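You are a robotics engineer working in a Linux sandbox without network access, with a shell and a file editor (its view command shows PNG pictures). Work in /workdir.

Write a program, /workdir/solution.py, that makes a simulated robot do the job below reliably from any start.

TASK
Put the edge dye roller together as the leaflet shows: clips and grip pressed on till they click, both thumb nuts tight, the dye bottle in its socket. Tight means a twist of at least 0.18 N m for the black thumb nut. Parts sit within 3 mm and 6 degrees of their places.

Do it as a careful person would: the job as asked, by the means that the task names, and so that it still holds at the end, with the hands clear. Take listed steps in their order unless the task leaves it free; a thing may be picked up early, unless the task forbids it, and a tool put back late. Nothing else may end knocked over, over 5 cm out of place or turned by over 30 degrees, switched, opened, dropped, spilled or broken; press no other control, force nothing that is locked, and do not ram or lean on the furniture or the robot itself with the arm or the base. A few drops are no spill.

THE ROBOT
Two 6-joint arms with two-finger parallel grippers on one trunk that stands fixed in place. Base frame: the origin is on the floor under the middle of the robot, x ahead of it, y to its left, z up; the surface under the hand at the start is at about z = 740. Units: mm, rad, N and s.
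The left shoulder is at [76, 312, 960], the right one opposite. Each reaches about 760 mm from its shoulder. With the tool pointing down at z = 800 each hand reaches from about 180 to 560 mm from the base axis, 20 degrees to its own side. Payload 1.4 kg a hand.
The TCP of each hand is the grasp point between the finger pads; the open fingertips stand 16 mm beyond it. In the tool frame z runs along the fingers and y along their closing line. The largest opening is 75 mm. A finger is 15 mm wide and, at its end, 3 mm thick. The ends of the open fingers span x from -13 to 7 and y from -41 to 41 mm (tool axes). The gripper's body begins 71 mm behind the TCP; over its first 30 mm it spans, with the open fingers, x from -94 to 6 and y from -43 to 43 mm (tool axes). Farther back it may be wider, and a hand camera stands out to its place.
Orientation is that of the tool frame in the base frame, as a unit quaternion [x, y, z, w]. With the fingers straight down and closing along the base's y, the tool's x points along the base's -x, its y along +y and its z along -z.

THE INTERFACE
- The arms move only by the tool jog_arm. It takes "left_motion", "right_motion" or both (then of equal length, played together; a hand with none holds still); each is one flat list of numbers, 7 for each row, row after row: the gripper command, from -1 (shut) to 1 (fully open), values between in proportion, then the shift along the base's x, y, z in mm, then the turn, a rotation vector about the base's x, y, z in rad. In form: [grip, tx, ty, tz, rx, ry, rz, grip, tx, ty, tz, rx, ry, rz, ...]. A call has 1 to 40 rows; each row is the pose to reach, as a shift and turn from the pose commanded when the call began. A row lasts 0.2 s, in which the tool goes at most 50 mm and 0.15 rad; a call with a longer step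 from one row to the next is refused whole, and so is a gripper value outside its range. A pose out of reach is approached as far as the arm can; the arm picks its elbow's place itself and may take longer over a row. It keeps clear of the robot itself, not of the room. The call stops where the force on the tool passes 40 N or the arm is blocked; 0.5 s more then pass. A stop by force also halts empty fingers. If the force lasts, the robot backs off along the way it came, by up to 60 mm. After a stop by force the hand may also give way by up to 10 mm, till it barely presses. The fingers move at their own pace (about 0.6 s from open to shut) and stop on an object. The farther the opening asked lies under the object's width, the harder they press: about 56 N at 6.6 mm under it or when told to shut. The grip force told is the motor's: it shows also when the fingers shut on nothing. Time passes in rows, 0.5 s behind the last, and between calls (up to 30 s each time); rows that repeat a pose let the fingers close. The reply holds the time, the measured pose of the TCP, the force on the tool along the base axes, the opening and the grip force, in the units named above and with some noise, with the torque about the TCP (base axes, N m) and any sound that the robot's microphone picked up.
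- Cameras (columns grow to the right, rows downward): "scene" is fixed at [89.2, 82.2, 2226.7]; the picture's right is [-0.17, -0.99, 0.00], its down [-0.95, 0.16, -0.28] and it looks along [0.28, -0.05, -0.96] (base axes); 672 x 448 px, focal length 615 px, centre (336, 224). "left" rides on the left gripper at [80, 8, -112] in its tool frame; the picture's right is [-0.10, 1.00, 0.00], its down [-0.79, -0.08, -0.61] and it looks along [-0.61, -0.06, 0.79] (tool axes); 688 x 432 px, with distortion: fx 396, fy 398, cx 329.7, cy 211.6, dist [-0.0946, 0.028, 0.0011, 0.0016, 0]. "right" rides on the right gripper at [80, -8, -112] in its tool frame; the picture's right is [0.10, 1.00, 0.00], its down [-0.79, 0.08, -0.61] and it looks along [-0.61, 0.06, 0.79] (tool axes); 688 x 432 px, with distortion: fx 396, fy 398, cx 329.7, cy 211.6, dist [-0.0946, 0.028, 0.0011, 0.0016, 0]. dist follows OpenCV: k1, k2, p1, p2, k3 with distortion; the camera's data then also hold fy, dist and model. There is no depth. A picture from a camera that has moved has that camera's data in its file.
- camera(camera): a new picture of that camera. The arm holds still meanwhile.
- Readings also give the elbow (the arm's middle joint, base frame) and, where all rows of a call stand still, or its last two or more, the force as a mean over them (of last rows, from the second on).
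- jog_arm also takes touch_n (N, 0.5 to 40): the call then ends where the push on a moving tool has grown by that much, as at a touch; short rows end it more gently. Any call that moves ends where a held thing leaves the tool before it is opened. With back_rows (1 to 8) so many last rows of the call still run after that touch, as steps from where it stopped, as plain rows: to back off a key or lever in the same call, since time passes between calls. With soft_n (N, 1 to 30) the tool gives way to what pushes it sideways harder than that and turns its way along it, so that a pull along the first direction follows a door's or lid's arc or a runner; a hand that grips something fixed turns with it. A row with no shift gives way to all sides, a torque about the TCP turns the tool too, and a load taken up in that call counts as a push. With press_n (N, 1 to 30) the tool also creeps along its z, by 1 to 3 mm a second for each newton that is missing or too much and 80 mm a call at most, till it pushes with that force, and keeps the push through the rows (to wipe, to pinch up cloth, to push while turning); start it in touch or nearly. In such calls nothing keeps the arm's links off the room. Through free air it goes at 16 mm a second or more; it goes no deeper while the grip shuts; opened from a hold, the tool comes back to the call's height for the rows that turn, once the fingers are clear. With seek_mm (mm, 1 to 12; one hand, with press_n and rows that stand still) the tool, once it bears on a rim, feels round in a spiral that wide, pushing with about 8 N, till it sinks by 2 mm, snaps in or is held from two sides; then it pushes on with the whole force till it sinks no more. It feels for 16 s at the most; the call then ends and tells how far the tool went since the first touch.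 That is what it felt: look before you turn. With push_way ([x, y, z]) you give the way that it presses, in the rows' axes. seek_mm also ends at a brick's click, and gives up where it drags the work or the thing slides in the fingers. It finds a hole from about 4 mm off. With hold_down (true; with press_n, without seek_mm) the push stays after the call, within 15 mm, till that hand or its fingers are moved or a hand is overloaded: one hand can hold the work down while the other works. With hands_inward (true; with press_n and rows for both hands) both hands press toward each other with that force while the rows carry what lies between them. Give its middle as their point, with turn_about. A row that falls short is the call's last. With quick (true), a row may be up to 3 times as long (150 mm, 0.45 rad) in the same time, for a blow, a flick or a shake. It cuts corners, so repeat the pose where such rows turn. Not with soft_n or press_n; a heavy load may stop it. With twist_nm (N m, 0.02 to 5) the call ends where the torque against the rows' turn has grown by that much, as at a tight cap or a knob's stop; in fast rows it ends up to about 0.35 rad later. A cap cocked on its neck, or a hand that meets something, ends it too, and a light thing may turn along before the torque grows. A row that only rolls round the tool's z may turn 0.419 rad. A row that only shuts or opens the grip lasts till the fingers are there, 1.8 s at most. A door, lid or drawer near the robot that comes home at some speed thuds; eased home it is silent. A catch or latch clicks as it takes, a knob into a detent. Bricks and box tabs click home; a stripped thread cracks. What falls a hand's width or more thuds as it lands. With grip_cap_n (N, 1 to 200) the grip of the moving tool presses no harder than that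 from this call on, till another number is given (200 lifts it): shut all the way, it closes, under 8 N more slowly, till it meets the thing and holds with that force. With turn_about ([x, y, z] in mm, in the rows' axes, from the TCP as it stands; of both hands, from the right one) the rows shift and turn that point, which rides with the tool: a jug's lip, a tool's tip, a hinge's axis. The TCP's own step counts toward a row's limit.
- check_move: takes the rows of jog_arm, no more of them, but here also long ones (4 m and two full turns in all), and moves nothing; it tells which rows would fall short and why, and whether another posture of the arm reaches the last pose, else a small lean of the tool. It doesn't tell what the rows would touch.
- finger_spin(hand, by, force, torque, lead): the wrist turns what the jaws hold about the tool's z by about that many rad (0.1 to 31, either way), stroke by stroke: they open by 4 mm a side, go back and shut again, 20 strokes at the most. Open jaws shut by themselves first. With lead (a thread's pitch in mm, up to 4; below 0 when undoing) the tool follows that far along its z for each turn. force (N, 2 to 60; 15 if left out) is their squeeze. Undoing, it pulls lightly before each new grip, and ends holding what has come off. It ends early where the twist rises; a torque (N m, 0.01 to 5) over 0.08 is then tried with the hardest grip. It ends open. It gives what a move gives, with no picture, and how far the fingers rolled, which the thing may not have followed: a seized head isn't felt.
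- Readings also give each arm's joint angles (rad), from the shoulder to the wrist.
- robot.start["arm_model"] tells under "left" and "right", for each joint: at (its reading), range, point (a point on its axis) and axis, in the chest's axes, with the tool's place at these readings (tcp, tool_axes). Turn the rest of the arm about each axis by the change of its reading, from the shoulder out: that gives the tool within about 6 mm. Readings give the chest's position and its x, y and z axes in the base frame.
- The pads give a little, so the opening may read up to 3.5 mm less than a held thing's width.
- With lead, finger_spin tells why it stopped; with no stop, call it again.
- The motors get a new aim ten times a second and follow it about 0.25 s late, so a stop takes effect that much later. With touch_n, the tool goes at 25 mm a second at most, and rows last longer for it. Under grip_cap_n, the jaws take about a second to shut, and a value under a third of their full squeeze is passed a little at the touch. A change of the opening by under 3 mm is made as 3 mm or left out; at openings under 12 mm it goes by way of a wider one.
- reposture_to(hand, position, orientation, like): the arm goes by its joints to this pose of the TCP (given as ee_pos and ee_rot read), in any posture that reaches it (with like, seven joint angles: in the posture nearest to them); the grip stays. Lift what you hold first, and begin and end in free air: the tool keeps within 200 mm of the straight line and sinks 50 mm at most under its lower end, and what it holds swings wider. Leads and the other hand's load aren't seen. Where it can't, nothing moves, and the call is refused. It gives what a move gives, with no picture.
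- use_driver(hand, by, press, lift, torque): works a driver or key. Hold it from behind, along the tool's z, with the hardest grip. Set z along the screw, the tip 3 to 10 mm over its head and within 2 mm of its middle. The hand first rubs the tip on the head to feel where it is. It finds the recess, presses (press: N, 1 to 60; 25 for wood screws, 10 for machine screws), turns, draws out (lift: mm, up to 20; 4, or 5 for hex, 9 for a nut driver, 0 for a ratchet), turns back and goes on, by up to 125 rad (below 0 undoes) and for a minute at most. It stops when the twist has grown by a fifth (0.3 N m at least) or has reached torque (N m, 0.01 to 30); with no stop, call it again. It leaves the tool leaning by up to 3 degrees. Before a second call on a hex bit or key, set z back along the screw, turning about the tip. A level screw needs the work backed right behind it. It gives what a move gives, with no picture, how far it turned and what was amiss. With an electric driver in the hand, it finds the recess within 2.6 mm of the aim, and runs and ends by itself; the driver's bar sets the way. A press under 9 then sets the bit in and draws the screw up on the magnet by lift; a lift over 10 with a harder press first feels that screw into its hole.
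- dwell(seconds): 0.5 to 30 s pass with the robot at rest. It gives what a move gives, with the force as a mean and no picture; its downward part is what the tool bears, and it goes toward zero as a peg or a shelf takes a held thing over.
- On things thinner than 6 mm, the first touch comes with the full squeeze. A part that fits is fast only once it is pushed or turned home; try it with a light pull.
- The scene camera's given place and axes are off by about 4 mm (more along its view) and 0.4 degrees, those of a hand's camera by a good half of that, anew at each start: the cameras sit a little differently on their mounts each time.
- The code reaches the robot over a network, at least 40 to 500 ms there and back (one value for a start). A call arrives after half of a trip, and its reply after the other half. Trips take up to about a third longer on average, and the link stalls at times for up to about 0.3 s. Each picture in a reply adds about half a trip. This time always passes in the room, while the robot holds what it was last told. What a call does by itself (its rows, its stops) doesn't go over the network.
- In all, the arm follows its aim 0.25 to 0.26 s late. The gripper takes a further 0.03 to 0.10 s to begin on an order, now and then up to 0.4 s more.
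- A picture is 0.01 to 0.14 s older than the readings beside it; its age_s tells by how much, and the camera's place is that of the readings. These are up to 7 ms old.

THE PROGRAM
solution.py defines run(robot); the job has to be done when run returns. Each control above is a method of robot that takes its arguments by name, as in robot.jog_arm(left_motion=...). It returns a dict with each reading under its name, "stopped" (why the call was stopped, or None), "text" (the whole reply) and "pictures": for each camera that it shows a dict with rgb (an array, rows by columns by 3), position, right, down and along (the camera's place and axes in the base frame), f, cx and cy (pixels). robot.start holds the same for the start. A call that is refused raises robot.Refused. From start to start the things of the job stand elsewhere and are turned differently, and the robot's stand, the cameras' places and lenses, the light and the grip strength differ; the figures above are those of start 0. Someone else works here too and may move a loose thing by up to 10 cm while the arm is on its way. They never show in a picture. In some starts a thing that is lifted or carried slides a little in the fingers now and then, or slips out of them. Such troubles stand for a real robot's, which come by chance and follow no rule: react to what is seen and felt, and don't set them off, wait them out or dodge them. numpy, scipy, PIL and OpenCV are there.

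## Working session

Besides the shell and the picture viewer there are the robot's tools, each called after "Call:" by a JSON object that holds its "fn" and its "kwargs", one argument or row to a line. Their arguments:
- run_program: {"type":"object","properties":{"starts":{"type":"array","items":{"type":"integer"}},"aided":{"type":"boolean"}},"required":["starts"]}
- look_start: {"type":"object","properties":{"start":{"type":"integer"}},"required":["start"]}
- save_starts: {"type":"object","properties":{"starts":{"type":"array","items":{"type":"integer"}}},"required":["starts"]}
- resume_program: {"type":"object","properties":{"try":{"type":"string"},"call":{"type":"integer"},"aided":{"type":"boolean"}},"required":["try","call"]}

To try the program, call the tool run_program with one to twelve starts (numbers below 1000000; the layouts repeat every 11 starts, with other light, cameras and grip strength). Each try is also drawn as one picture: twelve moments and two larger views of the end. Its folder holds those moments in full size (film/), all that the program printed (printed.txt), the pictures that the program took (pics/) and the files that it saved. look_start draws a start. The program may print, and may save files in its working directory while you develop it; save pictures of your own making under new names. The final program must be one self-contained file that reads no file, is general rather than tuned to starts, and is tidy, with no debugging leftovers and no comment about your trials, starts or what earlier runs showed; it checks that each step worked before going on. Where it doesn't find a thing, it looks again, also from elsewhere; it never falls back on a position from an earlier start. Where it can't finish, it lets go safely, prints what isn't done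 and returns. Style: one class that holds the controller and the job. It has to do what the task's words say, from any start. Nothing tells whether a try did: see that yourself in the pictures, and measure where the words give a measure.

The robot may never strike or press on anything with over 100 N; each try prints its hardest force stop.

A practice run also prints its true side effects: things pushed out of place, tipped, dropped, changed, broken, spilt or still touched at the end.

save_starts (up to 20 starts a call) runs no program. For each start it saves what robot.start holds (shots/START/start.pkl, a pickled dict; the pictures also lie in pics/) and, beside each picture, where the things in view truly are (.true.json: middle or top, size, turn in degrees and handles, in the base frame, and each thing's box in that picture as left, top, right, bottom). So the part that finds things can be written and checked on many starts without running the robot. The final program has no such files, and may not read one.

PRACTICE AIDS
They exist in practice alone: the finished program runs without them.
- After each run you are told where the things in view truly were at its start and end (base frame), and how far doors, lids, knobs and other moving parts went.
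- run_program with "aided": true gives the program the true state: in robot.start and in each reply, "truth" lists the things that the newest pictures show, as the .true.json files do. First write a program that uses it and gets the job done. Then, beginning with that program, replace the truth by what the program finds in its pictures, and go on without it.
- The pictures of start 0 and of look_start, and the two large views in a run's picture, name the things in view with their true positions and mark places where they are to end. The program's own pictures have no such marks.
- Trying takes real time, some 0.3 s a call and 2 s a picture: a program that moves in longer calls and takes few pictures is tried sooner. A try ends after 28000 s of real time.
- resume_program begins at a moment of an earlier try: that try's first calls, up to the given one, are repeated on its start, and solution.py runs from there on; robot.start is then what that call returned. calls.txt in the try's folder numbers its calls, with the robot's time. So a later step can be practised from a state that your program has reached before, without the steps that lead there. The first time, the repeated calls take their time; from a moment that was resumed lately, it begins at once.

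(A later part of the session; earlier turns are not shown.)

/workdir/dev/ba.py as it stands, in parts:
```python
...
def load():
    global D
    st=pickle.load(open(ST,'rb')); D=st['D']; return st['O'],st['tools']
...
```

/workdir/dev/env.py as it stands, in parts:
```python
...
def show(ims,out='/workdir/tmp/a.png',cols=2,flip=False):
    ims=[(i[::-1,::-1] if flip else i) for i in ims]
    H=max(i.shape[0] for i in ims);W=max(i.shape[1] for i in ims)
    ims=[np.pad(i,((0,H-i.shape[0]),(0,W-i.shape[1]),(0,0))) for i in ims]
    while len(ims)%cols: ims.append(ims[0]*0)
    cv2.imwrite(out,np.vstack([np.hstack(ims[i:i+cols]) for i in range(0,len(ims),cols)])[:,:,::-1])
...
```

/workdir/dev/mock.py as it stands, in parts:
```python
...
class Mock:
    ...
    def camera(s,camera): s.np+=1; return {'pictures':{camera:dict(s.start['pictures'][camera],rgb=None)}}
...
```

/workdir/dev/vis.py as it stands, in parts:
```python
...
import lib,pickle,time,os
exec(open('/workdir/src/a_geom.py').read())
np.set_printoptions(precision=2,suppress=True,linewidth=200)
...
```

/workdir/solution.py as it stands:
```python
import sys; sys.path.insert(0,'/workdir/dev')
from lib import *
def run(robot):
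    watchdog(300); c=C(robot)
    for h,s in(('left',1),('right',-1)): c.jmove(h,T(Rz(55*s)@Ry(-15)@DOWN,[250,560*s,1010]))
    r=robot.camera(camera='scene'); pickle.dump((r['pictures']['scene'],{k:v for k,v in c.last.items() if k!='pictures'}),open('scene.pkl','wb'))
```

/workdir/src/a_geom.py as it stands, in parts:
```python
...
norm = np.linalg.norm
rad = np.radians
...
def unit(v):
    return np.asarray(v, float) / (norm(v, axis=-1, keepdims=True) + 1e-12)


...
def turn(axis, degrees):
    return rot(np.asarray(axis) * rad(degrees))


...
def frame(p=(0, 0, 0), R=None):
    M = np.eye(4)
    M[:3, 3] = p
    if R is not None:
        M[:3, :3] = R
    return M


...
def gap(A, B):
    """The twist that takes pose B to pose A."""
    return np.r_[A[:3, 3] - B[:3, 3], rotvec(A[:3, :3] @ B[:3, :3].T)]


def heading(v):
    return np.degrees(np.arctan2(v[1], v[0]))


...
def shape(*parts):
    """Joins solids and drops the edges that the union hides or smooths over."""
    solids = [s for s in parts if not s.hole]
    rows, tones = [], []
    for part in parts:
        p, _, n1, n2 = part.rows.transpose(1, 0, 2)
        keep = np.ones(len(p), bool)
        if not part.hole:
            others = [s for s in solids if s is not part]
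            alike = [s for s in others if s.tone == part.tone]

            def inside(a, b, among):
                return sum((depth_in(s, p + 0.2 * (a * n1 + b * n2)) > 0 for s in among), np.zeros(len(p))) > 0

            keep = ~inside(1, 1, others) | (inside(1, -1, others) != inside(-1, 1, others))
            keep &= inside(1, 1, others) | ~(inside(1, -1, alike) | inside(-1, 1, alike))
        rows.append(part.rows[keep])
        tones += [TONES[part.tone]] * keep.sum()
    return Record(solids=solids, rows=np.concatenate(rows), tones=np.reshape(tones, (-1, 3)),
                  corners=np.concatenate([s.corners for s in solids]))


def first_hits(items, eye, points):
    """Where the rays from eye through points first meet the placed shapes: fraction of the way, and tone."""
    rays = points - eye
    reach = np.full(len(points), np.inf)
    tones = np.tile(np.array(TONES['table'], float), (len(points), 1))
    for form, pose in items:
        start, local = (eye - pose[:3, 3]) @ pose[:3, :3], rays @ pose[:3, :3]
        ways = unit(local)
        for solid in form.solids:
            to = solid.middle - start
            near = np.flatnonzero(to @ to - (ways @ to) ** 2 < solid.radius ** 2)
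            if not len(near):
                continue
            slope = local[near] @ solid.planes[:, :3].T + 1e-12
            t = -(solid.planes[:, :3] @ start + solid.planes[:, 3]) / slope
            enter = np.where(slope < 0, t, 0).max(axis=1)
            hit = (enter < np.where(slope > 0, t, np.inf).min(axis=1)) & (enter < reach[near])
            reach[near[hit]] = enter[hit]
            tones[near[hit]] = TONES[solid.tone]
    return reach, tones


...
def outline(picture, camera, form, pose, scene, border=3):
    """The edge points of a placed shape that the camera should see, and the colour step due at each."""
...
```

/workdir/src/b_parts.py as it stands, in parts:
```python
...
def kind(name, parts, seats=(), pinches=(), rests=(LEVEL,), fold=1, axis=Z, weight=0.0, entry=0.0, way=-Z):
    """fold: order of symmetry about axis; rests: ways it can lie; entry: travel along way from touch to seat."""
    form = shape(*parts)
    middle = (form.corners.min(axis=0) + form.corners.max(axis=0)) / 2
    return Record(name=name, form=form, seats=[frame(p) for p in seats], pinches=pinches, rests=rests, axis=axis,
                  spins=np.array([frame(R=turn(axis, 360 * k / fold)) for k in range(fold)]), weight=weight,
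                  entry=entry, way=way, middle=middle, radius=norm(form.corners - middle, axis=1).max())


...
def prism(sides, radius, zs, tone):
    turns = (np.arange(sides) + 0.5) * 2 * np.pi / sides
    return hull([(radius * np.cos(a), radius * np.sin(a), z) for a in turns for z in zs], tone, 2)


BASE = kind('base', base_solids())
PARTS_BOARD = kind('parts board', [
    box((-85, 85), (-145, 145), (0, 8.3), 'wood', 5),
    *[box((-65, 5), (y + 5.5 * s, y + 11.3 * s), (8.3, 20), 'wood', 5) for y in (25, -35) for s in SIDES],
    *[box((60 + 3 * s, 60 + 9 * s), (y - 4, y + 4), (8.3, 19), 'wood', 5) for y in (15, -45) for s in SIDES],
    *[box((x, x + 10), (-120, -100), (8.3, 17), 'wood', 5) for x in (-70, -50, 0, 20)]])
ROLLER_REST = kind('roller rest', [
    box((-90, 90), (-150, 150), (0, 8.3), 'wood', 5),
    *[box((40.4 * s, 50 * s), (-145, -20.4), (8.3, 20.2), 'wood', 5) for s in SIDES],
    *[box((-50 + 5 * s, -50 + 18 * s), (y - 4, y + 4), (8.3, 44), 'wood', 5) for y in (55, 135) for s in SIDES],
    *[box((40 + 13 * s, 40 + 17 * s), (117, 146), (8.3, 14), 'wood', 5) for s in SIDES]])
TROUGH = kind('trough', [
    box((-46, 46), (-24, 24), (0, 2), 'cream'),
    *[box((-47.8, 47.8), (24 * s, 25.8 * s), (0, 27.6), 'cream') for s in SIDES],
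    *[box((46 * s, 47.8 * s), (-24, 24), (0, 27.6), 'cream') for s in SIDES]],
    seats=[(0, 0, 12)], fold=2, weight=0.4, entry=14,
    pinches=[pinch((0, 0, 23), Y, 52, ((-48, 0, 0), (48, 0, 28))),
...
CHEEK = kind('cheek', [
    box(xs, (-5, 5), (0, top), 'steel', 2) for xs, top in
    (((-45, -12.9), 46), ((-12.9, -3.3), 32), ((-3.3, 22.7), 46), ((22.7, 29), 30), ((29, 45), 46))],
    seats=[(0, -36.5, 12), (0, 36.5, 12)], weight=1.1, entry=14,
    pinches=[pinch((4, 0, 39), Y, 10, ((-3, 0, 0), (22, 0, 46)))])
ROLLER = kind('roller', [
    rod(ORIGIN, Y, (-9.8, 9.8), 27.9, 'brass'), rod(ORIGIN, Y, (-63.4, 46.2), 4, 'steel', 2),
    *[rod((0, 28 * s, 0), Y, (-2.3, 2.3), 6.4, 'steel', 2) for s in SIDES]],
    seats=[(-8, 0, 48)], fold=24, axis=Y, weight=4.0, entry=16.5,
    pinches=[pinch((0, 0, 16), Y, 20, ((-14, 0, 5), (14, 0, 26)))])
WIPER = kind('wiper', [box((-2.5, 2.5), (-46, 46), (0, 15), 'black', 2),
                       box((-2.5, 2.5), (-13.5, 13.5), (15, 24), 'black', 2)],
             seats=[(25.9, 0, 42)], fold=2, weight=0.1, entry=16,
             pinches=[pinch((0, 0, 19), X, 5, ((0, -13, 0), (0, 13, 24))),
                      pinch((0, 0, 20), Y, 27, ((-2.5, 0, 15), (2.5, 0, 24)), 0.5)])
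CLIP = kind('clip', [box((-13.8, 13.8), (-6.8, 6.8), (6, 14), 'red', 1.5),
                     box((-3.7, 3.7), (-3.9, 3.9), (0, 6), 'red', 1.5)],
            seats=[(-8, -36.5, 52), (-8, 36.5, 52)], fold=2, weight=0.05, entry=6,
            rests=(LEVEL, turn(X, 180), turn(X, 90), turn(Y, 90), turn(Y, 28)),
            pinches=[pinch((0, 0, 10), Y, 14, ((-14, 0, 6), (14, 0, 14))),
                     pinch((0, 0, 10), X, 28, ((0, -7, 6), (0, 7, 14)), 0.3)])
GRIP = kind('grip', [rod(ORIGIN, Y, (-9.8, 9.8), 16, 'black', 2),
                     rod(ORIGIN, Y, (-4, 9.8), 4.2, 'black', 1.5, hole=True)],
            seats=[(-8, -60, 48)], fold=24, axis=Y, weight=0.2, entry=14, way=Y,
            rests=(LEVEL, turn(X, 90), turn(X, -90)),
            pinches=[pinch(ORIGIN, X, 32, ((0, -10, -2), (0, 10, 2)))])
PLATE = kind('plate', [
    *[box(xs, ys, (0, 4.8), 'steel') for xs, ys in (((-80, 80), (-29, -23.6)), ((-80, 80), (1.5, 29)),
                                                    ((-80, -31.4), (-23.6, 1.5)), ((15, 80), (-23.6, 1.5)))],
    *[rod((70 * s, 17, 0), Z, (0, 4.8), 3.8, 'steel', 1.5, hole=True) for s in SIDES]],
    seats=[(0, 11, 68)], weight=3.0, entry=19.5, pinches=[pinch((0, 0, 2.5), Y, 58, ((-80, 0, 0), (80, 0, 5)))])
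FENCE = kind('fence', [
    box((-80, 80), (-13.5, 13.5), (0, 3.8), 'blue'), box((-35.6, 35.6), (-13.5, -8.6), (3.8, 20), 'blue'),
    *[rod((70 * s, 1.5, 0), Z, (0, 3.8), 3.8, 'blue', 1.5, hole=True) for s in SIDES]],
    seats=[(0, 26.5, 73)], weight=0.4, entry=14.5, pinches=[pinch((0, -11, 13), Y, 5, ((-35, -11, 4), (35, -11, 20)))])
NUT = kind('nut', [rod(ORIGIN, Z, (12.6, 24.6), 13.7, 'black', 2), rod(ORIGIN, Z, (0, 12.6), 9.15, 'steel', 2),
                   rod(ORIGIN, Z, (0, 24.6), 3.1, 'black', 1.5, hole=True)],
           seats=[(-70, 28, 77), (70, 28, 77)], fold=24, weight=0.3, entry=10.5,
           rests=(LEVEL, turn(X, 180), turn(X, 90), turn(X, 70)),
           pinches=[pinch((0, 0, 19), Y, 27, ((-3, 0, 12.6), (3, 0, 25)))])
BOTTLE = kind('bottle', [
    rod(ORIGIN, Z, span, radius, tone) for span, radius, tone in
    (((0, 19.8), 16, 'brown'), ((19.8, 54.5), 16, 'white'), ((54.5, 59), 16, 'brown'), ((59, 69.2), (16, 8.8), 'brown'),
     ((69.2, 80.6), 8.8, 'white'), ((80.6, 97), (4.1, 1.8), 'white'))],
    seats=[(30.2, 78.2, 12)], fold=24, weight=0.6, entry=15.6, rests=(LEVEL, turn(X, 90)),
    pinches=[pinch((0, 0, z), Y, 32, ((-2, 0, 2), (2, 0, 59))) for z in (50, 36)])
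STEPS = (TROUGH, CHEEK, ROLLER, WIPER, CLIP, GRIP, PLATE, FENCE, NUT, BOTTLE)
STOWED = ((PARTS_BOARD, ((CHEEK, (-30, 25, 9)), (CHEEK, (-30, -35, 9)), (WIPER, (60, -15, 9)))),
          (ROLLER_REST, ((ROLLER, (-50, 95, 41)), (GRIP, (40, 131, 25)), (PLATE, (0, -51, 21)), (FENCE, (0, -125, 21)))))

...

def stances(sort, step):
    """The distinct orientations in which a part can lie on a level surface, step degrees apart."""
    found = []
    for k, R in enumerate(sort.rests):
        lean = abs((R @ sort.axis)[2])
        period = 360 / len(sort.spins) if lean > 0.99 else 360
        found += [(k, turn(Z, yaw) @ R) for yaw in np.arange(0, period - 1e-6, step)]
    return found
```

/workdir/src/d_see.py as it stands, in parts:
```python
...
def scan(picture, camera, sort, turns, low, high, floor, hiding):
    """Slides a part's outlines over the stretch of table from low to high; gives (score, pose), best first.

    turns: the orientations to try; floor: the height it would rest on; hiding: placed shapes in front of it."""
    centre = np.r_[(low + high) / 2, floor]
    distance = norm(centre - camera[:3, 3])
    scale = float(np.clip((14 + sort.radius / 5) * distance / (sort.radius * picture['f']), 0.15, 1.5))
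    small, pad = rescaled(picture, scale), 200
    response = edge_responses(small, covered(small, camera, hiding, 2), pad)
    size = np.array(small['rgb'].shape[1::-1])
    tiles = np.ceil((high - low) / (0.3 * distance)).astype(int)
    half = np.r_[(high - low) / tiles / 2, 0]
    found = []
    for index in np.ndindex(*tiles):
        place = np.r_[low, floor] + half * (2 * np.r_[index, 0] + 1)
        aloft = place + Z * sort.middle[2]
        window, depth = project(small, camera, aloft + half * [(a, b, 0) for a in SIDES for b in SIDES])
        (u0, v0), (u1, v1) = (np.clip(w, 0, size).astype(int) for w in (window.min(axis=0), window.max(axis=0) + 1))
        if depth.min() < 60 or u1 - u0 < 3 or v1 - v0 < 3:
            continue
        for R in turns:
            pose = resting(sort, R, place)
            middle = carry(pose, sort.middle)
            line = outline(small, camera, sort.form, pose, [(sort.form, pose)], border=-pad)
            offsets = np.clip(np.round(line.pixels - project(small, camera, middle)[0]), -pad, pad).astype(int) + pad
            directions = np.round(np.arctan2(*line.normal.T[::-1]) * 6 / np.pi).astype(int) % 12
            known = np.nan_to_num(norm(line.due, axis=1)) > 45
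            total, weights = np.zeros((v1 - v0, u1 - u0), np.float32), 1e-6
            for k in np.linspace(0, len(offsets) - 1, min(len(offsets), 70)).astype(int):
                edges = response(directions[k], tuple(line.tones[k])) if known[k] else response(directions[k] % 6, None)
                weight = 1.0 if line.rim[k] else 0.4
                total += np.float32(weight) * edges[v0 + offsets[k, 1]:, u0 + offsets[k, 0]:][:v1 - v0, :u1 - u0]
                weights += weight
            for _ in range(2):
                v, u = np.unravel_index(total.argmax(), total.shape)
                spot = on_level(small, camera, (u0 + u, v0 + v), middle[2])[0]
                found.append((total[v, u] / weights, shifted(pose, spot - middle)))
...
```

View /workdir/tmp/a.png

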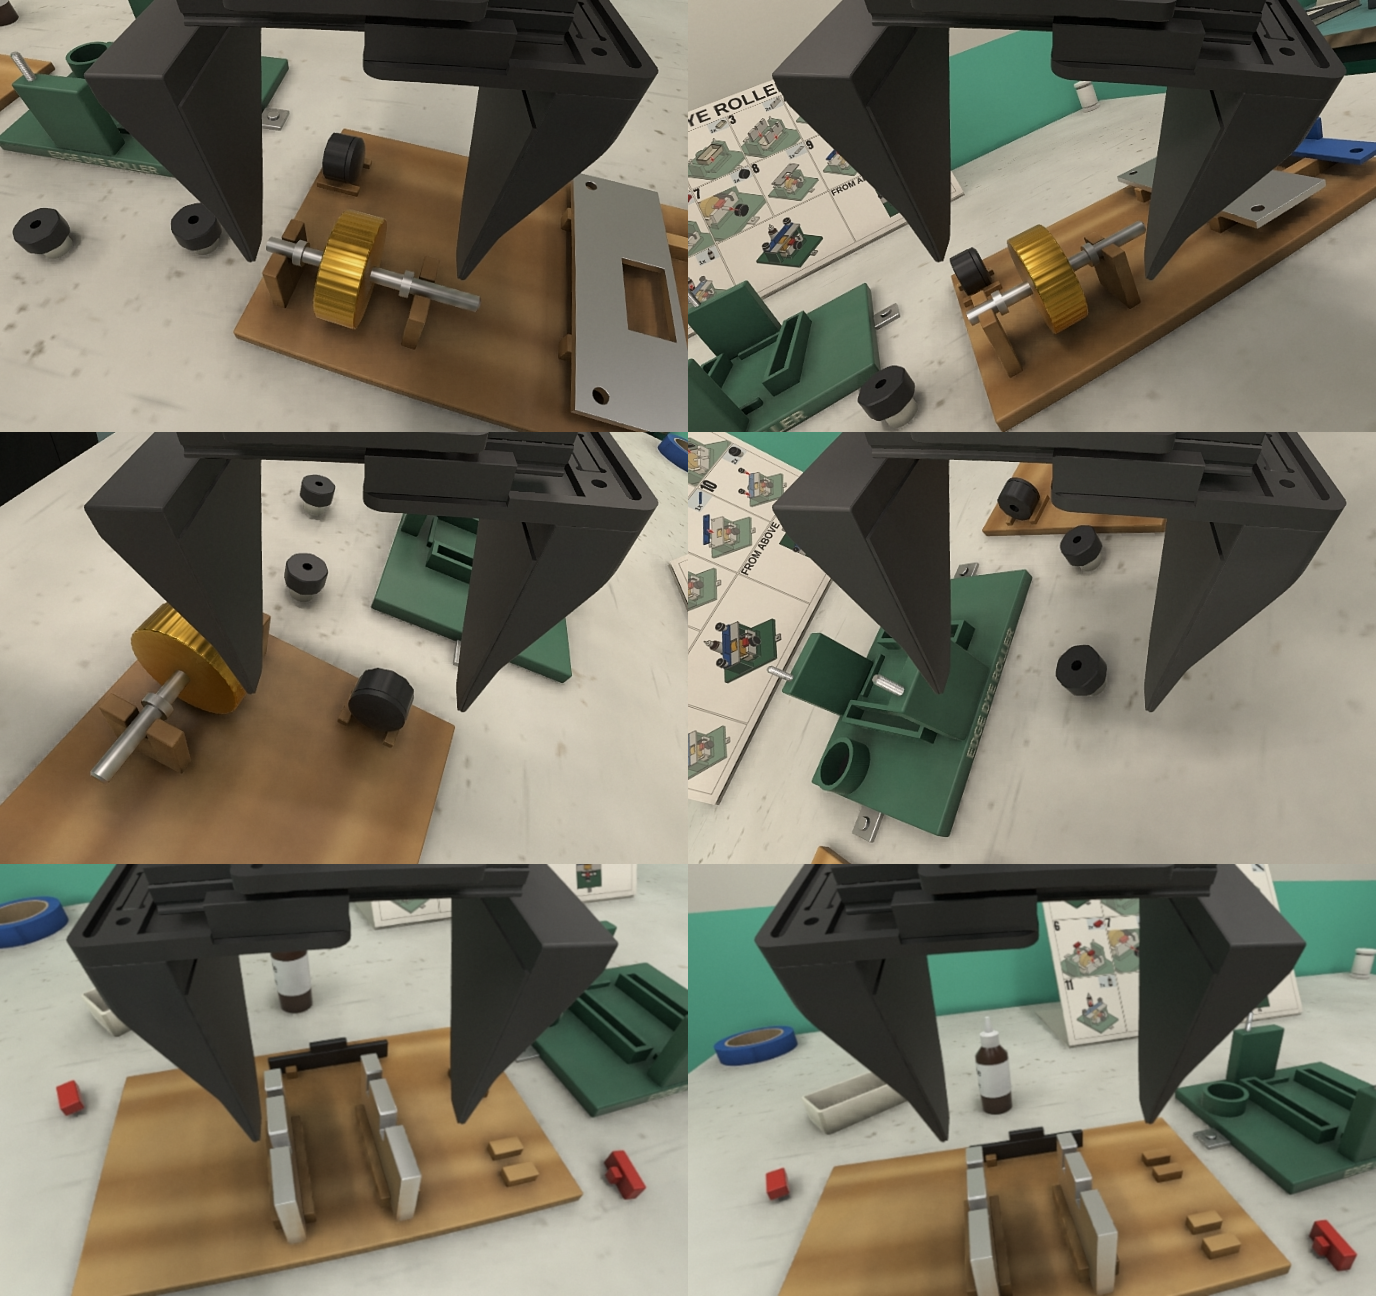

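```bash
cd /workdir; python3 - <<'E'
import re
def sub(f,a,b,n=1):
    s=open(f).read(); assert s.count(a)>=1,(f,a); open(f,'w').write(s.replace(a,b))
# geometry additions
sub('src/a_geom.py','''def heading(v):''','''def lever(offset):
    """Carries a twist over to a point that lies offset from its own."""
    A = np.eye(6)
    A[:3, 3:] = np.cross(np.eye(3), offset).T
    return A


def in_axes(R):
    return np.kron(np.eye(2), R[:3, :3])


def doubt(shift, lift, tilt, yaw):
    """A covariance of a pose, from mm sideways and upward and degrees of tilt and yaw."""
    return np.diag(np.square([shift, shift, lift, rad(tilt), rad(tilt), rad(yaw)]))


def distance(A, B):
    """How far apart two poses are, a radian counting as 300 mm."""
    twist = gap(A, B)
    return max(norm(twist[:3]), 300 * norm(twist[3:]))


def heading(v):''')
sub('src/a_geom.py','''    return Record(solids=solids, rows=np.concatenate(rows), tones=np.reshape(tones, (-1, 3)),
                  corners=np.concatenate([s.corners for s in solids]))''','''    corners = np.concatenate([s.corners for s in solids])
    middle = (corners.min(axis=0) + corners.max(axis=0)) / 2
    return Record(solids=solids, rows=np.concatenate(rows), tones=np.reshape(tones, (-1, 3)), corners=corners,
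                  middle=middle, radius=norm(corners - middle, axis=1).max())''')
sub('src/a_geom.py','''        ways = unit(local)
        for solid in form.solids:
            to = solid.middle - start
            near = np.flatnonzero(to @ to - (ways @ to) ** 2 < solid.radius ** 2)
            if not len(near):''','''        ways = unit(local)

        def passing(ball):
            to = ball.middle - start
            return np.flatnonzero(to @ to - (ways @ to) ** 2 < ball.radius ** 2)

        for solid in form.solids if len(passing(form)) else ():
            near = passing(solid)
            if not len(near):''')
sub('src/b_parts.py','''    form = shape(*parts)
    middle = (form.corners.min(axis=0) + form.corners.max(axis=0)) / 2
''','''    form = shape(*parts)
''')
sub('src/b_parts.py','''entry=entry, way=way, middle=middle, radius=norm(form.corners - middle, axis=1).max())''','''entry=entry, way=way, middle=form.middle, radius=form.radius, riders=(), grasps=None)''')
sub('src/b_parts.py','''STOWED = ((PARTS_BOARD, ((CHEEK, (-30, 25, 9)), (CHEEK, (-30, -35, 9)), (WIPER, (60, -15, 9)))),
          (ROLLER_REST, ((ROLLER, (-50, 95, 41)), (GRIP, (40, 131, 25)), (PLATE, (0, -51, 21)), (FENCE, (0, -125, 21)))))''',
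'''FIXTURES = (BASE, PARTS_BOARD, ROLLER_REST)
LOOSE = (BOTTLE, TROUGH, NUT, CLIP)
PARTS_BOARD.riders = ((CHEEK, (-30, 25, 9)), (CHEEK, (-30, -35, 9)), (WIPER, (60, -15, 9)))
ROLLER_REST.riders = ((ROLLER, (-50, 95, 41)), (GRIP, (40, 131, 25)), (PLATE, (0, -51, 21)), (FENCE, (0, -125, 21)))''')
s=open('src/b_parts.py').read()
i=s.index('def stances')
s=s[:i]+'''def stances(sort, step):
    """The distinct orientations in which a part can lie on a level surface, step degrees apart."""
    if not sort.seats:
        return [turn(Z, yaw) for yaw in np.arange(-48, 49, step)]
    found = []
    for R in sort.rests:
        period = 360 / len(sort.spins) if abs((R @ sort.axis)[2]) > 0.99 else 360
        found += [turn(Z, yaw) @ R for yaw in np.arange(0, period - 1e-6, step)]
    return found
'''
s=re.sub(r"def prism.*?\n\n\n","",s,flags=re.S,count=1)
open('src/b_parts.py','w').write(s)
sub('src/d_see.py','''            line = outline(small, camera, sort.form, pose, [(sort.form, pose)], border=-pad)
''','''            items = [(sort.form, pose)] + [(rider.form, pose @ frame(p)) for rider, p in sort.riders]
            lines = [vars(outline(small, camera, *item, items, border=-pad)) for item in items]
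            line = Record(**{key: np.concatenate([each[key] for each in lines]) for key in lines[0]})
''')
sub('src/d_see.py','''0.15, 1.5))''','''0.15, 2.2))''')
sub('src/d_see.py','''    distance = norm(centre - camera[:3, 3])
    scale = float(np.clip((14 + sort.radius / 5) * distance /''','''    away = norm(centre - camera[:3, 3])
    scale = float(np.clip((14 + sort.radius / 5) * away /''')
sub('src/d_see.py','(0.3 * distance)','(0.3 * away)')
sub('src/d_see.py','min(len(offsets), 70)','min(len(offsets), 40 + int(sort.radius / 2))')
E
cat > tmp/park.py <<'E'
import sys; sys.path.insert(0,'/workdir/dev')
from lib import *
E
cat solution.py >/dev/null; timeout 100 python3 dev/mock.py
```

```text
calls 2 pics 1 rows 32
```

Call:
{"fn": "run_program", "kwargs": {
  "starts": [0,1,2,3,5,6,7,8,9,10,4]
}}

```text
start 0: the program ran to its end; ended at 8 s after 3 calls; force stops 0; side effects: none; picture: runs/010_start0/film.png
truly, at the start (base frame, mm): dye trough middle [550.0, 440.0, 759.0], turned 3.0 degrees; small dye bottle middle [471.0, 356.0, 797.0], turned 77.0 degrees; bearing cheek middle [480.0, 293.0, 772.0], turned -100.0 degrees; bearing cheek middle [470.0, 233.0, 772.0], turned -100.0 degrees; black wiper bar middle [562.0, 238.0, 761.0], turned -100.0 degrees; brass roller middle [497.0, -286.0, 781.0], turned -180.0 degrees; steel work plate middle [547.0, -423.0, 763.0], turned -90.0 degrees; blue guide fence middle [548.0, -497.0, 771.0], turned -90.0 degrees; red bearing clip middle [428.0, 35.0, 747.0], turned 153.0 degrees; red bearing clip middle [653.0, 175.0, 747.0], turned -17.0 degrees; black turning grip middle [586.0, -241.0, 765.0], turned -90.0 degrees; black thumb nut middle [352.0, -235.0, 752.0], turned -77.0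 degrees; black thumb nut middle [682.0, -122.0, 752.0], turned -34.0 degrees; roller parts board middle [505.0, 263.0, 750.0], turned -100.0 degrees; roller rest middle [547.0, -372.0, 762.0], turned -90.0 degrees
truly, at the end (base frame, mm): dye trough middle [550.0, 440.0, 759.0], turned 3.0 degrees; small dye bottle middle [471.0, 356.0, 797.0], turned 77.0 degrees; bearing cheek middle [480.0, 293.0, 772.0], turned -100.0 degrees; bearing cheek middle [470.0, 233.0, 772.0], turned -100.0 degrees; black wiper bar middle [562.0, 238.0, 761.0], turned -100.0 degrees; brass roller middle [497.0, -286.0, 781.0], turned -180.0 degrees; steel work plate middle [547.0, -423.0, 763.0], turned -90.0 degrees; blue guide fence middle [548.0, -497.0, 771.0], turned -90.0 degrees; red bearing clip middle [428.0, 35.0, 747.0], turned 153.0 degrees; red bearing clip middle [653.0, 175.0, 747.0], turned -17.0 degrees; black turning grip middle [586.0, -241.0, 765.0], turned -90.0 degrees; black thumb nut middle [352.0, -235.0, 752.0], turned -77.0 degrees; black thumb nut middle [682.0, -122.0, 752.0], turned -34.0 degrees; roller rest middle [547.0, -372.0, 762.0], turned -90.0 degrees

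start 1: the program ran to its end; ended at 7 s after 3 calls; force stops 0; side effects: none; picture: runs/010_start1/film.png
truly, at the start (base frame, mm): dye trough middle [259.0, 140.0, 754.0], turned -148.0 degrees; small dye bottle middle [390.0, -31.0, 756.0], turned -178.0 degrees; bearing cheek middle [548.0, 149.0, 772.0], turned -105.0 degrees; bearing cheek middle [533.0, 91.0, 772.0], turned -105.0 degrees; black wiper bar middle [625.0, 87.0, 761.0], turned -105.0 degrees; brass roller middle [427.0, -437.0, 781.0], turned 166.0 degrees; steel work plate middle [442.0, -582.0, 763.0], turned -104.0 degrees; blue guide fence middle [425.0, -654.0, 771.0], turned -104.0 degrees; red bearing clip middle [446.0, -318.0, 747.0], turned 143.0 degrees; red bearing clip middle [655.0, 43.0, 747.0], turned 115.0 degrees; black turning grip middle [524.0, -415.0, 765.0], turned -104.0 degrees; black thumb nut middle [344.0, -206.0, 752.0], turned -35.0 degrees; black thumb nut middle [667.0, -337.0, 752.0], turned -46.0 degrees; roller rest middle [454.0, -533.0, 762.0], turned -104.0 degrees
truly, at the end (base frame, mm): dye trough middle [259.0, 140.0, 754.0], turned -148.0 degrees; small dye bottle middle [390.0, -31.0, 756.0], turned -178.0 degrees; bearing cheek middle [548.0, 149.0, 772.0], turned -105.0 degrees; bearing cheek middle [533.0, 91.0, 772.0], turned -105.0 degrees; black wiper bar middle [625.0, 87.0, 761.0], turned -105.0 degrees; brass roller middle [427.0, -437.0, 781.0], turned 166.0 degrees; steel work plate middle [442.0, -582.0, 763.0], turned -104.0 degrees; blue guide fence middle [425.0, -654.0, 771.0], turned -104.0 degrees; red bearing clip middle [446.0, -318.0, 747.0], turned 143.0 degrees; red bearing clip middle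 [655.0, 43.0, 747.0], turned 115.0 degrees; black turning grip middle [524.0, -415.0, 765.0], turned -104.0 degrees; black thumb nut middle [344.0, -206.0, 752.0], turned -35.0 degrees; black thumb nut middle [667.0, -337.0, 752.0], turned -46.0 degrees; roller rest middle [454.0, -533.0, 762.0], turned -104.0 degrees

start 2: the program ran to its end; ended at 8 s after 3 calls; force stops 0; side effects: none; picture: runs/010_start2/film.png
truly, at the start (base frame, mm): dye trough middle [398.0, 382.0, 763.0], turned 158.0 degrees; small dye bottle middle [503.0, 533.0, 756.0], turned 19.0 degrees; bearing cheek middle [473.0, 322.0, 772.0], turned -71.0 degrees; bearing cheek middle [492.0, 265.0, 772.0], turned -71.0 degrees; black wiper bar middle [571.0, 313.0, 761.0], turned -71.0 degrees; brass roller middle [534.0, -246.0, 781.0], turned 158.0 degrees; steel work plate middle [529.0, -392.0, 763.0], turned -112.0 degrees; blue guide fence middle [501.0, -461.0, 771.0], turned -112.0 degrees; red bearing clip middle [660.0, -21.0, 747.0], turned 33.0 degrees; red bearing clip middle [526.0, -1.0, 759.0], turned 98.0 degrees; black turning grip middle [634.0, -238.0, 765.0], turned -112.0 degrees; black thumb nut middle [362.0, -116.0, 752.0], turned -31.0 degrees; black thumb nut middle [364.0, -20.0, 752.0], turned 111.0 degrees; roller parts board middle [510.0, 308.0, 750.0], turned -71.0 degrees; roller rest middle [548.0, -344.0, 762.0], turned -112.0 degrees
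truly, at the end (base frame, mm): dye trough middle [398.0, 382.0, 763.0], turned 158.0 degrees; small dye bottle middle [503.0, 533.0, 756.0], turned 19.0 degrees; bearing cheek middle [473.0, 322.0, 772.0], turned -71.0 degrees; bearing cheek middle [492.0, 265.0, 772.0], turned -71.0 degrees; black wiper bar middle [571.0, 313.0, 761.0], turned -71.0 degrees; brass roller middle [534.0, -246.0, 781.0], turned 158.0 degrees; steel work plate middle [529.0, -392.0, 763.0], turned -112.0 degrees; blue guide fence middle [501.0, -461.0, 771.0], turned -112.0 degrees; red bearing clip middle [660.0, -21.0, 747.0], turned 33.0 degrees; red bearing clip middle [526.0, -1.0, 759.0], turned 98.0 degrees; black turning grip middle [634.0, -238.0, 765.0], turned -112.0 degrees; black thumb nut middle [362.0, -116.0, 752.0], turned -31.0 degrees; black thumb nut middle [364.0, -20.0, 752.0], turned 111.0 degrees

start 3: the program ran to its end; ended at 6 s after 3 calls; force stops 0; side effects: none; picture: runs/010_start3/film.png
truly, at the start (base frame, mm): dye trough middle [500.0, 471.0, 754.0], turned -37.0 degrees; small dye bottle middle [734.0, 278.0, 789.0], turned -108.0 degrees; bearing cheek middle [529.0, 266.0, 772.0], turned -92.0 degrees; bearing cheek middle [527.0, 206.0, 772.0], turned -92.0 degrees; black wiper bar middle [617.0, 222.0, 761.0], turned -92.0 degrees; brass roller middle [417.0, -236.0, 781.0], turned 171.0 degrees; steel work plate middle [444.0, -379.0, 763.0], turned -99.0 degrees; blue guide fence middle [432.0, -452.0, 771.0], turned -99.0 degrees; red bearing clip middle [662.0, 180.0, 747.0], turned -27.0 degrees; red bearing clip middle [428.0, 284.0, 747.0], turned 176.0 degrees; black turning grip middle [512.0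, -205.0, 765.0], turned -99.0 degrees; black thumb nut middle [585.0, -581.0, 752.0], turned -7.0 degrees; black thumb nut middle [703.0, -226.0, 752.0], turned -65.0 degrees; roller rest middle [452.0, -328.0, 762.0], turned -99.0 degrees
truly, at the end (base frame, mm): dye trough middle [500.0, 471.0, 754.0], turned -37.0 degrees; small dye bottle middle [734.0, 278.0, 789.0], turned -108.0 degrees; bearing cheek middle [529.0, 266.0, 772.0], turned -92.0 degrees; bearing cheek middle [527.0, 206.0, 772.0], turned -92.0 degrees; black wiper bar middle [617.0, 222.0, 761.0], turned -92.0 degrees; brass roller middle [417.0, -236.0, 781.0], turned 171.0 degrees; steel work plate middle [444.0, -379.0, 763.0], turned -99.0 degrees; blue guide fence middle [432.0, -452.0, 771.0], turned -99.0 degrees; red bearing clip middle [662.0, 180.0, 747.0], turned -27.0 degrees; red bearing clip middle [428.0, 284.0, 747.0], turned 176.0 degrees; black turning grip middle [512.0, -205.0, 765.0], turned -99.0 degrees; black thumb nut middle [585.0, -581.0, 752.0], turned -7.0 degrees; black thumb nut middle [703.0, -226.0, 752.0], turned -65.0 degrees; roller rest middle [452.0, -328.0, 762.0], turned -99.0 degrees

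start 5: the program ran to its end; ended at 7 s after 3 calls; force stops 0; side effects: none; picture: runs/010_start5/film.png
truly, at the start (base frame, mm): dye trough middle [546.0, 399.0, 763.0], turned -47.0 degrees; small dye bottle middle [756.0, 382.0, 789.0], turned -171.0 degrees; bearing cheek middle [503.0, 292.0, 772.0], turned -91.0 degrees; bearing cheek middle [502.0, 232.0, 772.0], turned -91.0 degrees; black wiper bar middle [592.0, 251.0, 761.0], turned -91.0 degrees; brass roller middle [505.0, -296.0, 781.0], turned 159.0 degrees; steel work plate middle [502.0, -442.0, 763.0], turned -111.0 degrees; blue guide fence middle [475.0, -511.0, 771.0], turned -111.0 degrees; red bearing clip middle [407.0, 247.0, 747.0], turned 120.0 degrees; red bearing clip middle [669.0, -50.0, 747.0], turned 153.0 degrees; black turning grip middle [605.0, -287.0, 765.0], turned -111.0 degrees; black thumb nut middle [662.0, 104.0, 752.0], turned -11.0 degrees; black thumb nut middle [387.0, -67.0, 752.0], turned 148.0 degrees; roller rest middle [520.0, -394.0, 762.0], turned -111.0 degrees; roller parts board middle [533.0, 267.0, 750.0], turned -91.0 degrees
truly, at the end (base frame, mm): dye trough middle [546.0, 399.0, 763.0], turned -47.0 degrees; small dye bottle middle [756.0, 382.0, 789.0], turned -171.0 degrees; bearing cheek middle [503.0, 292.0, 772.0], turned -91.0 degrees; bearing cheek middle [502.0, 232.0, 772.0], turned -91.0 degrees; black wiper bar middle [592.0, 251.0, 761.0], turned -91.0 degrees; brass roller middle [505.0, -296.0, 781.0], turned 159.0 degrees; steel work plate middle [502.0, -442.0, 763.0], turned -111.0 degrees; blue guide fence middle [475.0, -511.0, 771.0], turned -111.0 degrees; red bearing clip middle [407.0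, 247.0, 747.0], turned 120.0 degrees; red bearing clip middle [669.0, -50.0, 747.0], turned 153.0 degrees; black turning grip middle [605.0, -287.0, 765.0], turned -111.0 degrees; black thumb nut middle [662.0, 104.0, 752.0], turned -11.0 degrees; black thumb nut middle [387.0, -67.0, 752.0], turned 148.0 degrees; roller rest middle [520.0, -394.0, 762.0], turned -111.0 degrees

start 6: the program ran to its end; ended at 8 s after 3 calls; force stops 0; side effects: none; picture: runs/010_start6/film.png
truly, at the start (base frame, mm): dye trough middle [652.0, 233.0, 754.0], turned -86.0 degrees; small dye bottle middle [470.0, 131.0, 768.0], turned 14.0 degrees; bearing cheek middle [398.0, 354.0, 772.0], turned -80.0 degrees; bearing cheek middle [409.0, 295.0, 772.0], turned -80.0 degrees; black wiper bar middle [494.0, 330.0, 761.0], turned -80.0 degrees; brass roller middle [416.0, -182.0, 781.0], turned 152.0 degrees; steel work plate middle [396.0, -326.0, 763.0], turned -118.0 degrees; blue guide fence middle [361.0, -392.0, 771.0], turned -118.0 degrees; red bearing clip middle [426.0, 52.0, 747.0], turned -35.0 degrees; red bearing clip middle [424.0, 232.0, 756.0], turned 30.0 degrees; black turning grip middle [516.0, -184.0, 765.0], turned -118.0 degrees; black thumb nut middle [682.0, 114.0, 752.0], turned -48.0 degrees; black thumb nut middle [654.0, -62.0, 752.0], turned -104.0 degrees; roller parts board middle [432.0, 334.0, 750.0], turned -80.0 degrees; roller rest middle [419.0, -281.0, 762.0], turned -118.0 degrees
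truly, at the end (base frame, mm): dye trough middle [652.0, 233.0, 754.0], turned -86.0 degrees; small dye bottle middle [470.0, 131.0, 768.0], turned 14.0 degrees; bearing cheek middle [398.0, 354.0, 772.0], turned -80.0 degrees; bearing cheek middle [409.0, 295.0, 772.0], turned -80.0 degrees; black wiper bar middle [494.0, 330.0, 761.0], turned -80.0 degrees; brass roller middle [416.0, -182.0, 781.0], turned 152.0 degrees; steel work plate middle [396.0, -326.0, 763.0], turned -118.0 degrees; blue guide fence middle [361.0, -392.0, 771.0], turned -118.0 degrees; red bearing clip middle [426.0, 52.0, 747.0], turned -35.0 degrees; red bearing clip middle [424.0, 232.0, 756.0], turned 30.0 degrees; black turning grip middle [516.0, -184.0, 765.0], turned -118.0 degrees; black thumb nut middle [682.0, 114.0, 752.0], turned -48.0 degrees; black thumb nut middle [654.0, -62.0, 752.0], turned -104.0 degrees; roller parts board middle [432.0, 334.0, 750.0], turned -80.0 degrees; roller rest middle [419.0, -281.0, 762.0], turned -118.0 degrees

start 7: the program ran to its end; ended at 7 s after 3 calls; force stops 0; side effects: none; picture: runs/010_start7/film.png
truly, at the start (base frame, mm): dye trough middle [440.0, 486.0, 763.0], turned -166.0 degrees; small dye bottle middle [707.0, 416.0, 789.0], turned -98.0 degrees; bearing cheek middle [489.0, 373.0, 772.0], turned -92.0 degrees; bearing cheek middle [486.0, 313.0, 772.0], turned -92.0 degrees; black wiper bar middle [577.0, 329.0, 761.0], turned -92.0 degrees; brass roller middle [430.0, -175.0, 781.0], turned -176.0 degrees; steel work plate middle [489.0, -308.0, 763.0], turned -86.0 degrees; blue guide fence middle [494.0, -383.0, 771.0], turned -86.0 degrees; red bearing clip middle [503.0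, 173.0, 747.0], turned -104.0 degrees; red bearing clip middle [630.0, 168.0, 747.0], turned 48.0 degrees; black turning grip middle [517.0, -124.0, 765.0], turned -86.0 degrees; black thumb nut middle [530.0, -494.0, 752.0], turned -33.0 degrees; black thumb nut middle [735.0, -214.0, 752.0], turned 127.0 degrees; roller rest middle [485.0, -258.0, 762.0], turned -86.0 degrees; roller parts board middle [518.0, 347.0, 750.0], turned -92.0 degrees
truly, at the end (base frame, mm): dye trough middle [440.0, 486.0, 763.0], turned -166.0 degrees; small dye bottle middle [707.0, 416.0, 789.0], turned -98.0 degrees; bearing cheek middle [489.0, 373.0, 772.0], turned -92.0 degrees; bearing cheek middle [486.0, 313.0, 772.0], turned -92.0 degrees; black wiper bar middle [577.0, 329.0, 761.0], turned -92.0 degrees; brass roller middle [430.0, -175.0, 781.0], turned -176.0 degrees; steel work plate middle [489.0, -308.0, 763.0], turned -86.0 degrees; blue guide fence middle [494.0, -383.0, 771.0], turned -86.0 degrees; red bearing clip middle [503.0, 173.0, 747.0], turned -104.0 degrees; red bearing clip middle [630.0, 168.0, 747.0], turned 48.0 degrees; black turning grip middle [517.0, -124.0, 765.0], turned -86.0 degrees; black thumb nut middle [530.0, -494.0, 752.0], turned -33.0 degrees; black thumb nut middle [735.0, -214.0, 752.0], turned 127.0 degrees; roller parts board middle [518.0, 347.0, 750.0], turned -92.0 degrees

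start 8: the program ran to its end; ended at 6 s after 3 calls; force stops 0; side effects: none; picture: runs/010_start8/film.png
truly, at the start (base frame, mm): dye trough middle [364.0, 333.0, 763.0], turned 103.0 degrees; small dye bottle middle [673.0, 212.0, 789.0], turned 105.0 degrees; bearing cheek middle [447.0, 252.0, 772.0], turned -75.0 degrees; bearing cheek middle [463.0, 194.0, 772.0], turned -75.0 degrees; black wiper bar middle [544.0, 237.0, 761.0], turned -75.0 degrees; brass roller middle [409.0, -231.0, 781.0], turned 167.0 degrees; steel work plate middle [425.0, -376.0, 763.0], turned -103.0 degrees; blue guide fence middle [407.0, -448.0, 771.0], turned -103.0 degrees; red bearing clip middle [418.0, 8.0, 747.0], turned -54.0 degrees; red bearing clip middle [552.0, 435.0, 747.0], turned 111.0 degrees; black turning grip middle [506.0, -208.0, 765.0], turned -103.0 degrees; black thumb nut middle [650.0, -57.0, 752.0], turned 107.0 degrees; black thumb nut middle [616.0, -237.0, 752.0], turned -159.0 degrees; roller rest middle [437.0, -326.0, 762.0], turned -103.0 degrees; roller parts board middle [482.0, 236.0, 750.0], turned -75.0 degrees
truly, at the end (base frame, mm): dye trough middle [364.0, 333.0, 763.0], turned 103.0 degrees; small dye bottle middle [673.0, 212.0, 789.0], turned 105.0 degrees; bearing cheek middle [447.0, 252.0, 772.0], turned -75.0 degrees; bearing cheek middle [463.0, 194.0, 772.0], turned -75.0 degrees; black wiper bar middle [544.0, 237.0, 761.0], turned -75.0 degrees; brass roller middle [409.0, -231.0, 781.0], turned 167.0 degrees; steel work plate middle [425.0, -376.0, 763.0], turned -103.0 degrees; blue guide fence middle [407.0, -448.0, 771.0], turned -103.0 degrees; red bearing clip middle [418.0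, 8.0, 747.0], turned -54.0 degrees; red bearing clip middle [552.0, 435.0, 747.0], turned 111.0 degrees; black turning grip middle [506.0, -208.0, 765.0], turned -103.0 degrees; black thumb nut middle [650.0, -57.0, 752.0], turned 107.0 degrees; black thumb nut middle [616.0, -237.0, 752.0], turned -159.0 degrees; roller rest middle [437.0, -326.0, 762.0], turned -103.0 degrees

start 9: the program ran to its end; ended at 9 s after 3 calls; force stops 0; side effects: none; picture: runs/010_start9/film.png
truly, at the start (base frame, mm): dye trough middle [348.0, 356.0, 754.0], turned 119.0 degrees; small dye bottle middle [547.0, 551.0, 789.0], turned -63.0 degrees; bearing cheek middle [508.0, 375.0, 772.0], turned -90.0 degrees; bearing cheek middle [508.0, 315.0, 772.0], turned -90.0 degrees; black wiper bar middle [598.0, 335.0, 761.0], turned -90.0 degrees; brass roller middle [435.0, -165.0, 781.0], turned -179.0 degrees; steel work plate middle [488.0, -300.0, 763.0], turned -89.0 degrees; blue guide fence middle [489.0, -375.0, 771.0], turned -89.0 degrees; red bearing clip middle [432.0, 280.0, 747.0], turned 169.0 degrees; red bearing clip middle [667.0, 241.0, 747.0], turned -138.0 degrees; black turning grip middle [524.0, -118.0, 765.0], turned -89.0 degrees; black thumb nut middle [351.0, -14.0, 752.0], turned 19.0 degrees; black thumb nut middle [690.0, -75.0, 752.0], turned -8.0 degrees; roller rest middle [487.0, -249.0, 762.0], turned -89.0 degrees; roller parts board middle [538.0, 350.0, 750.0], turned -90.0 degrees
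truly, at the end (base frame, mm): dye trough middle [348.0, 356.0, 754.0], turned 119.0 degrees; small dye bottle middle [547.0, 551.0, 789.0], turned -63.0 degrees; bearing cheek middle [508.0, 375.0, 772.0], turned -90.0 degrees; bearing cheek middle [508.0, 315.0, 772.0], turned -90.0 degrees; black wiper bar middle [598.0, 335.0, 761.0], turned -90.0 degrees; brass roller middle [435.0, -165.0, 781.0], turned -179.0 degrees; steel work plate middle [488.0, -300.0, 763.0], turned -89.0 degrees; blue guide fence middle [489.0, -375.0, 771.0], turned -89.0 degrees; red bearing clip middle [432.0, 280.0, 747.0], turned 169.0 degrees; red bearing clip middle [667.0, 241.0, 747.0], turned -138.0 degrees; black turning grip middle [524.0, -118.0, 765.0], turned -89.0 degrees; black thumb nut middle [351.0, -14.0, 752.0], turned 19.0 degrees; black thumb nut middle [690.0, -75.0, 752.0], turned -8.0 degrees; roller parts board middle [538.0, 350.0, 750.0], turned -90.0 degrees

start 10: the program ran to its end; ended at 6 s after 3 calls; force stops 0; side effects: none; picture: runs/010_start10/film.png
truly, at the start (base frame, mm): dye trough middle [670.0, 349.0, 754.0], turned -100.0 degrees; small dye bottle middle [319.0, 294.0, 789.0], turned -51.0 degrees; bearing cheek middle [463.0, 554.0, 772.0], turned -86.0 degrees; bearing cheek middle [466.0, 495.0, 772.0], turned -86.0 degrees; black wiper bar middle [555.0, 520.0, 761.0], turned -86.0 degrees; brass roller middle [530.0, -15.0, 781.0], turned 157.0 degrees; steel work plate middle [522.0, -161.0, 763.0], turned -113.0 degrees; blue guide fence middle [493.0, -229.0, 771.0], turned -113.0 degrees; red bearing clip middle [384.0, 602.0, 747.0], turned 66.0 degrees; red bearing clip middle [423.0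, 368.0, 748.0], turned 51.0 degrees; black turning grip middle [630.0, -9.0, 765.0], turned -113.0 degrees; black thumb nut middle [661.0, -49.0, 761.0], turned 64.0 degrees; black thumb nut middle [591.0, 104.0, 752.0], turned 33.0 degrees; roller rest middle [542.0, -114.0, 762.0], turned -113.0 degrees; roller parts board middle [494.0, 531.0, 750.0], turned -86.0 degrees
truly, at the end (base frame, mm): dye trough middle [670.0, 349.0, 754.0], turned -100.0 degrees; small dye bottle middle [319.0, 294.0, 789.0], turned -51.0 degrees; bearing cheek middle [463.0, 554.0, 772.0], turned -86.0 degrees; bearing cheek middle [466.0, 495.0, 772.0], turned -86.0 degrees; black wiper bar middle [555.0, 520.0, 761.0], turned -86.0 degrees; brass roller middle [530.0, -15.0, 781.0], turned 157.0 degrees; steel work plate middle [522.0, -161.0, 763.0], turned -113.0 degrees; blue guide fence middle [493.0, -229.0, 771.0], turned -113.0 degrees; red bearing clip middle [384.0, 602.0, 747.0], turned 66.0 degrees; red bearing clip middle [423.0, 368.0, 748.0], turned 51.0 degrees; black turning grip middle [630.0, -9.0, 765.0], turned -113.0 degrees; black thumb nut middle [661.0, -49.0, 761.0], turned 64.0 degrees; black thumb nut middle [591.0, 104.0, 752.0], turned 33.0 degrees; roller parts board middle [494.0, 531.0, 750.0], turned -86.0 degrees

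start 4: the program ran to its end; ended at 8 s after 3 calls; force stops 0; side effects: none; picture: runs/010_start4/film.png
truly, at the start (base frame, mm): dye trough middle [701.0, 373.0, 754.0], turned -147.0 degrees; small dye bottle middle [656.0, 231.0, 789.0], turned 147.0 degrees; bearing cheek middle [467.0, 266.0, 772.0], turned -94.0 degrees; bearing cheek middle [463.0, 206.0, 772.0], turned -94.0 degrees; black wiper bar middle [554.0, 220.0, 761.0], turned -94.0 degrees; brass roller middle [380.0, -271.0, 781.0], turned 173.0 degrees; steel work plate middle [413.0, -413.0, 763.0], turned -97.0 degrees; blue guide fence middle [404.0, -487.0, 771.0], turned -97.0 degrees; red bearing clip middle [576.0, 418.0, 747.0], turned -70.0 degrees; red bearing clip middle [406.0, 68.0, 747.0], turned 77.0 degrees; black turning grip middle [474.0, -237.0, 765.0], turned -97.0 degrees; black thumb nut middle [379.0, -62.0, 752.0], turned 152.0 degrees; black thumb nut middle [404.0, -159.0, 752.0], turned -92.0 degrees; roller rest middle [419.0, -362.0, 762.0], turned -97.0 degrees; roller parts board middle [495.0, 239.0, 750.0], turned -94.0 degrees
truly, at the end (base frame, mm): dye trough middle [701.0, 373.0, 754.0], turned -147.0 degrees; small dye bottle middle [656.0, 231.0, 789.0], turned 147.0 degrees; bearing cheek middle [467.0, 266.0, 772.0], turned -94.0 degrees; bearing cheek middle [463.0, 206.0, 772.0], turned -94.0 degrees; black wiper bar middle [554.0, 220.0, 761.0], turned -94.0 degrees; brass roller middle [380.0, -271.0, 781.0], turned 173.0 degrees; steel work plate middle [413.0, -413.0, 763.0], turned -97.0 degrees; blue guide fence middle [404.0, -487.0, 771.0], turned -97.0 degrees; red bearing clip middle [576.0, 418.0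, 747.0], turned -70.0 degrees; red bearing clip middle [406.0, 68.0, 747.0], turned 77.0 degrees; black turning grip middle [474.0, -237.0, 765.0], turned -97.0 degrees; black thumb nut middle [379.0, -62.0, 752.0], turned 152.0 degrees; black thumb nut middle [404.0, -159.0, 752.0], turned -92.0 degrees; roller rest middle [419.0, -362.0, 762.0], turned -97.0 degrees
```

```bash
cd /workdir; cat > tmp/v1.py <<'E'
exec(open('/workdir/dev/env.py').read())
show([pickle.load(open(f'runs/010_start{s}/scene.pkl','rb'))[0]['rgb'] for s in (0,1,2,3,5,6,7,9,10)],cols=3)
E
timeout 100 python3 tmp/v1.py
```

```text
(no output)
```

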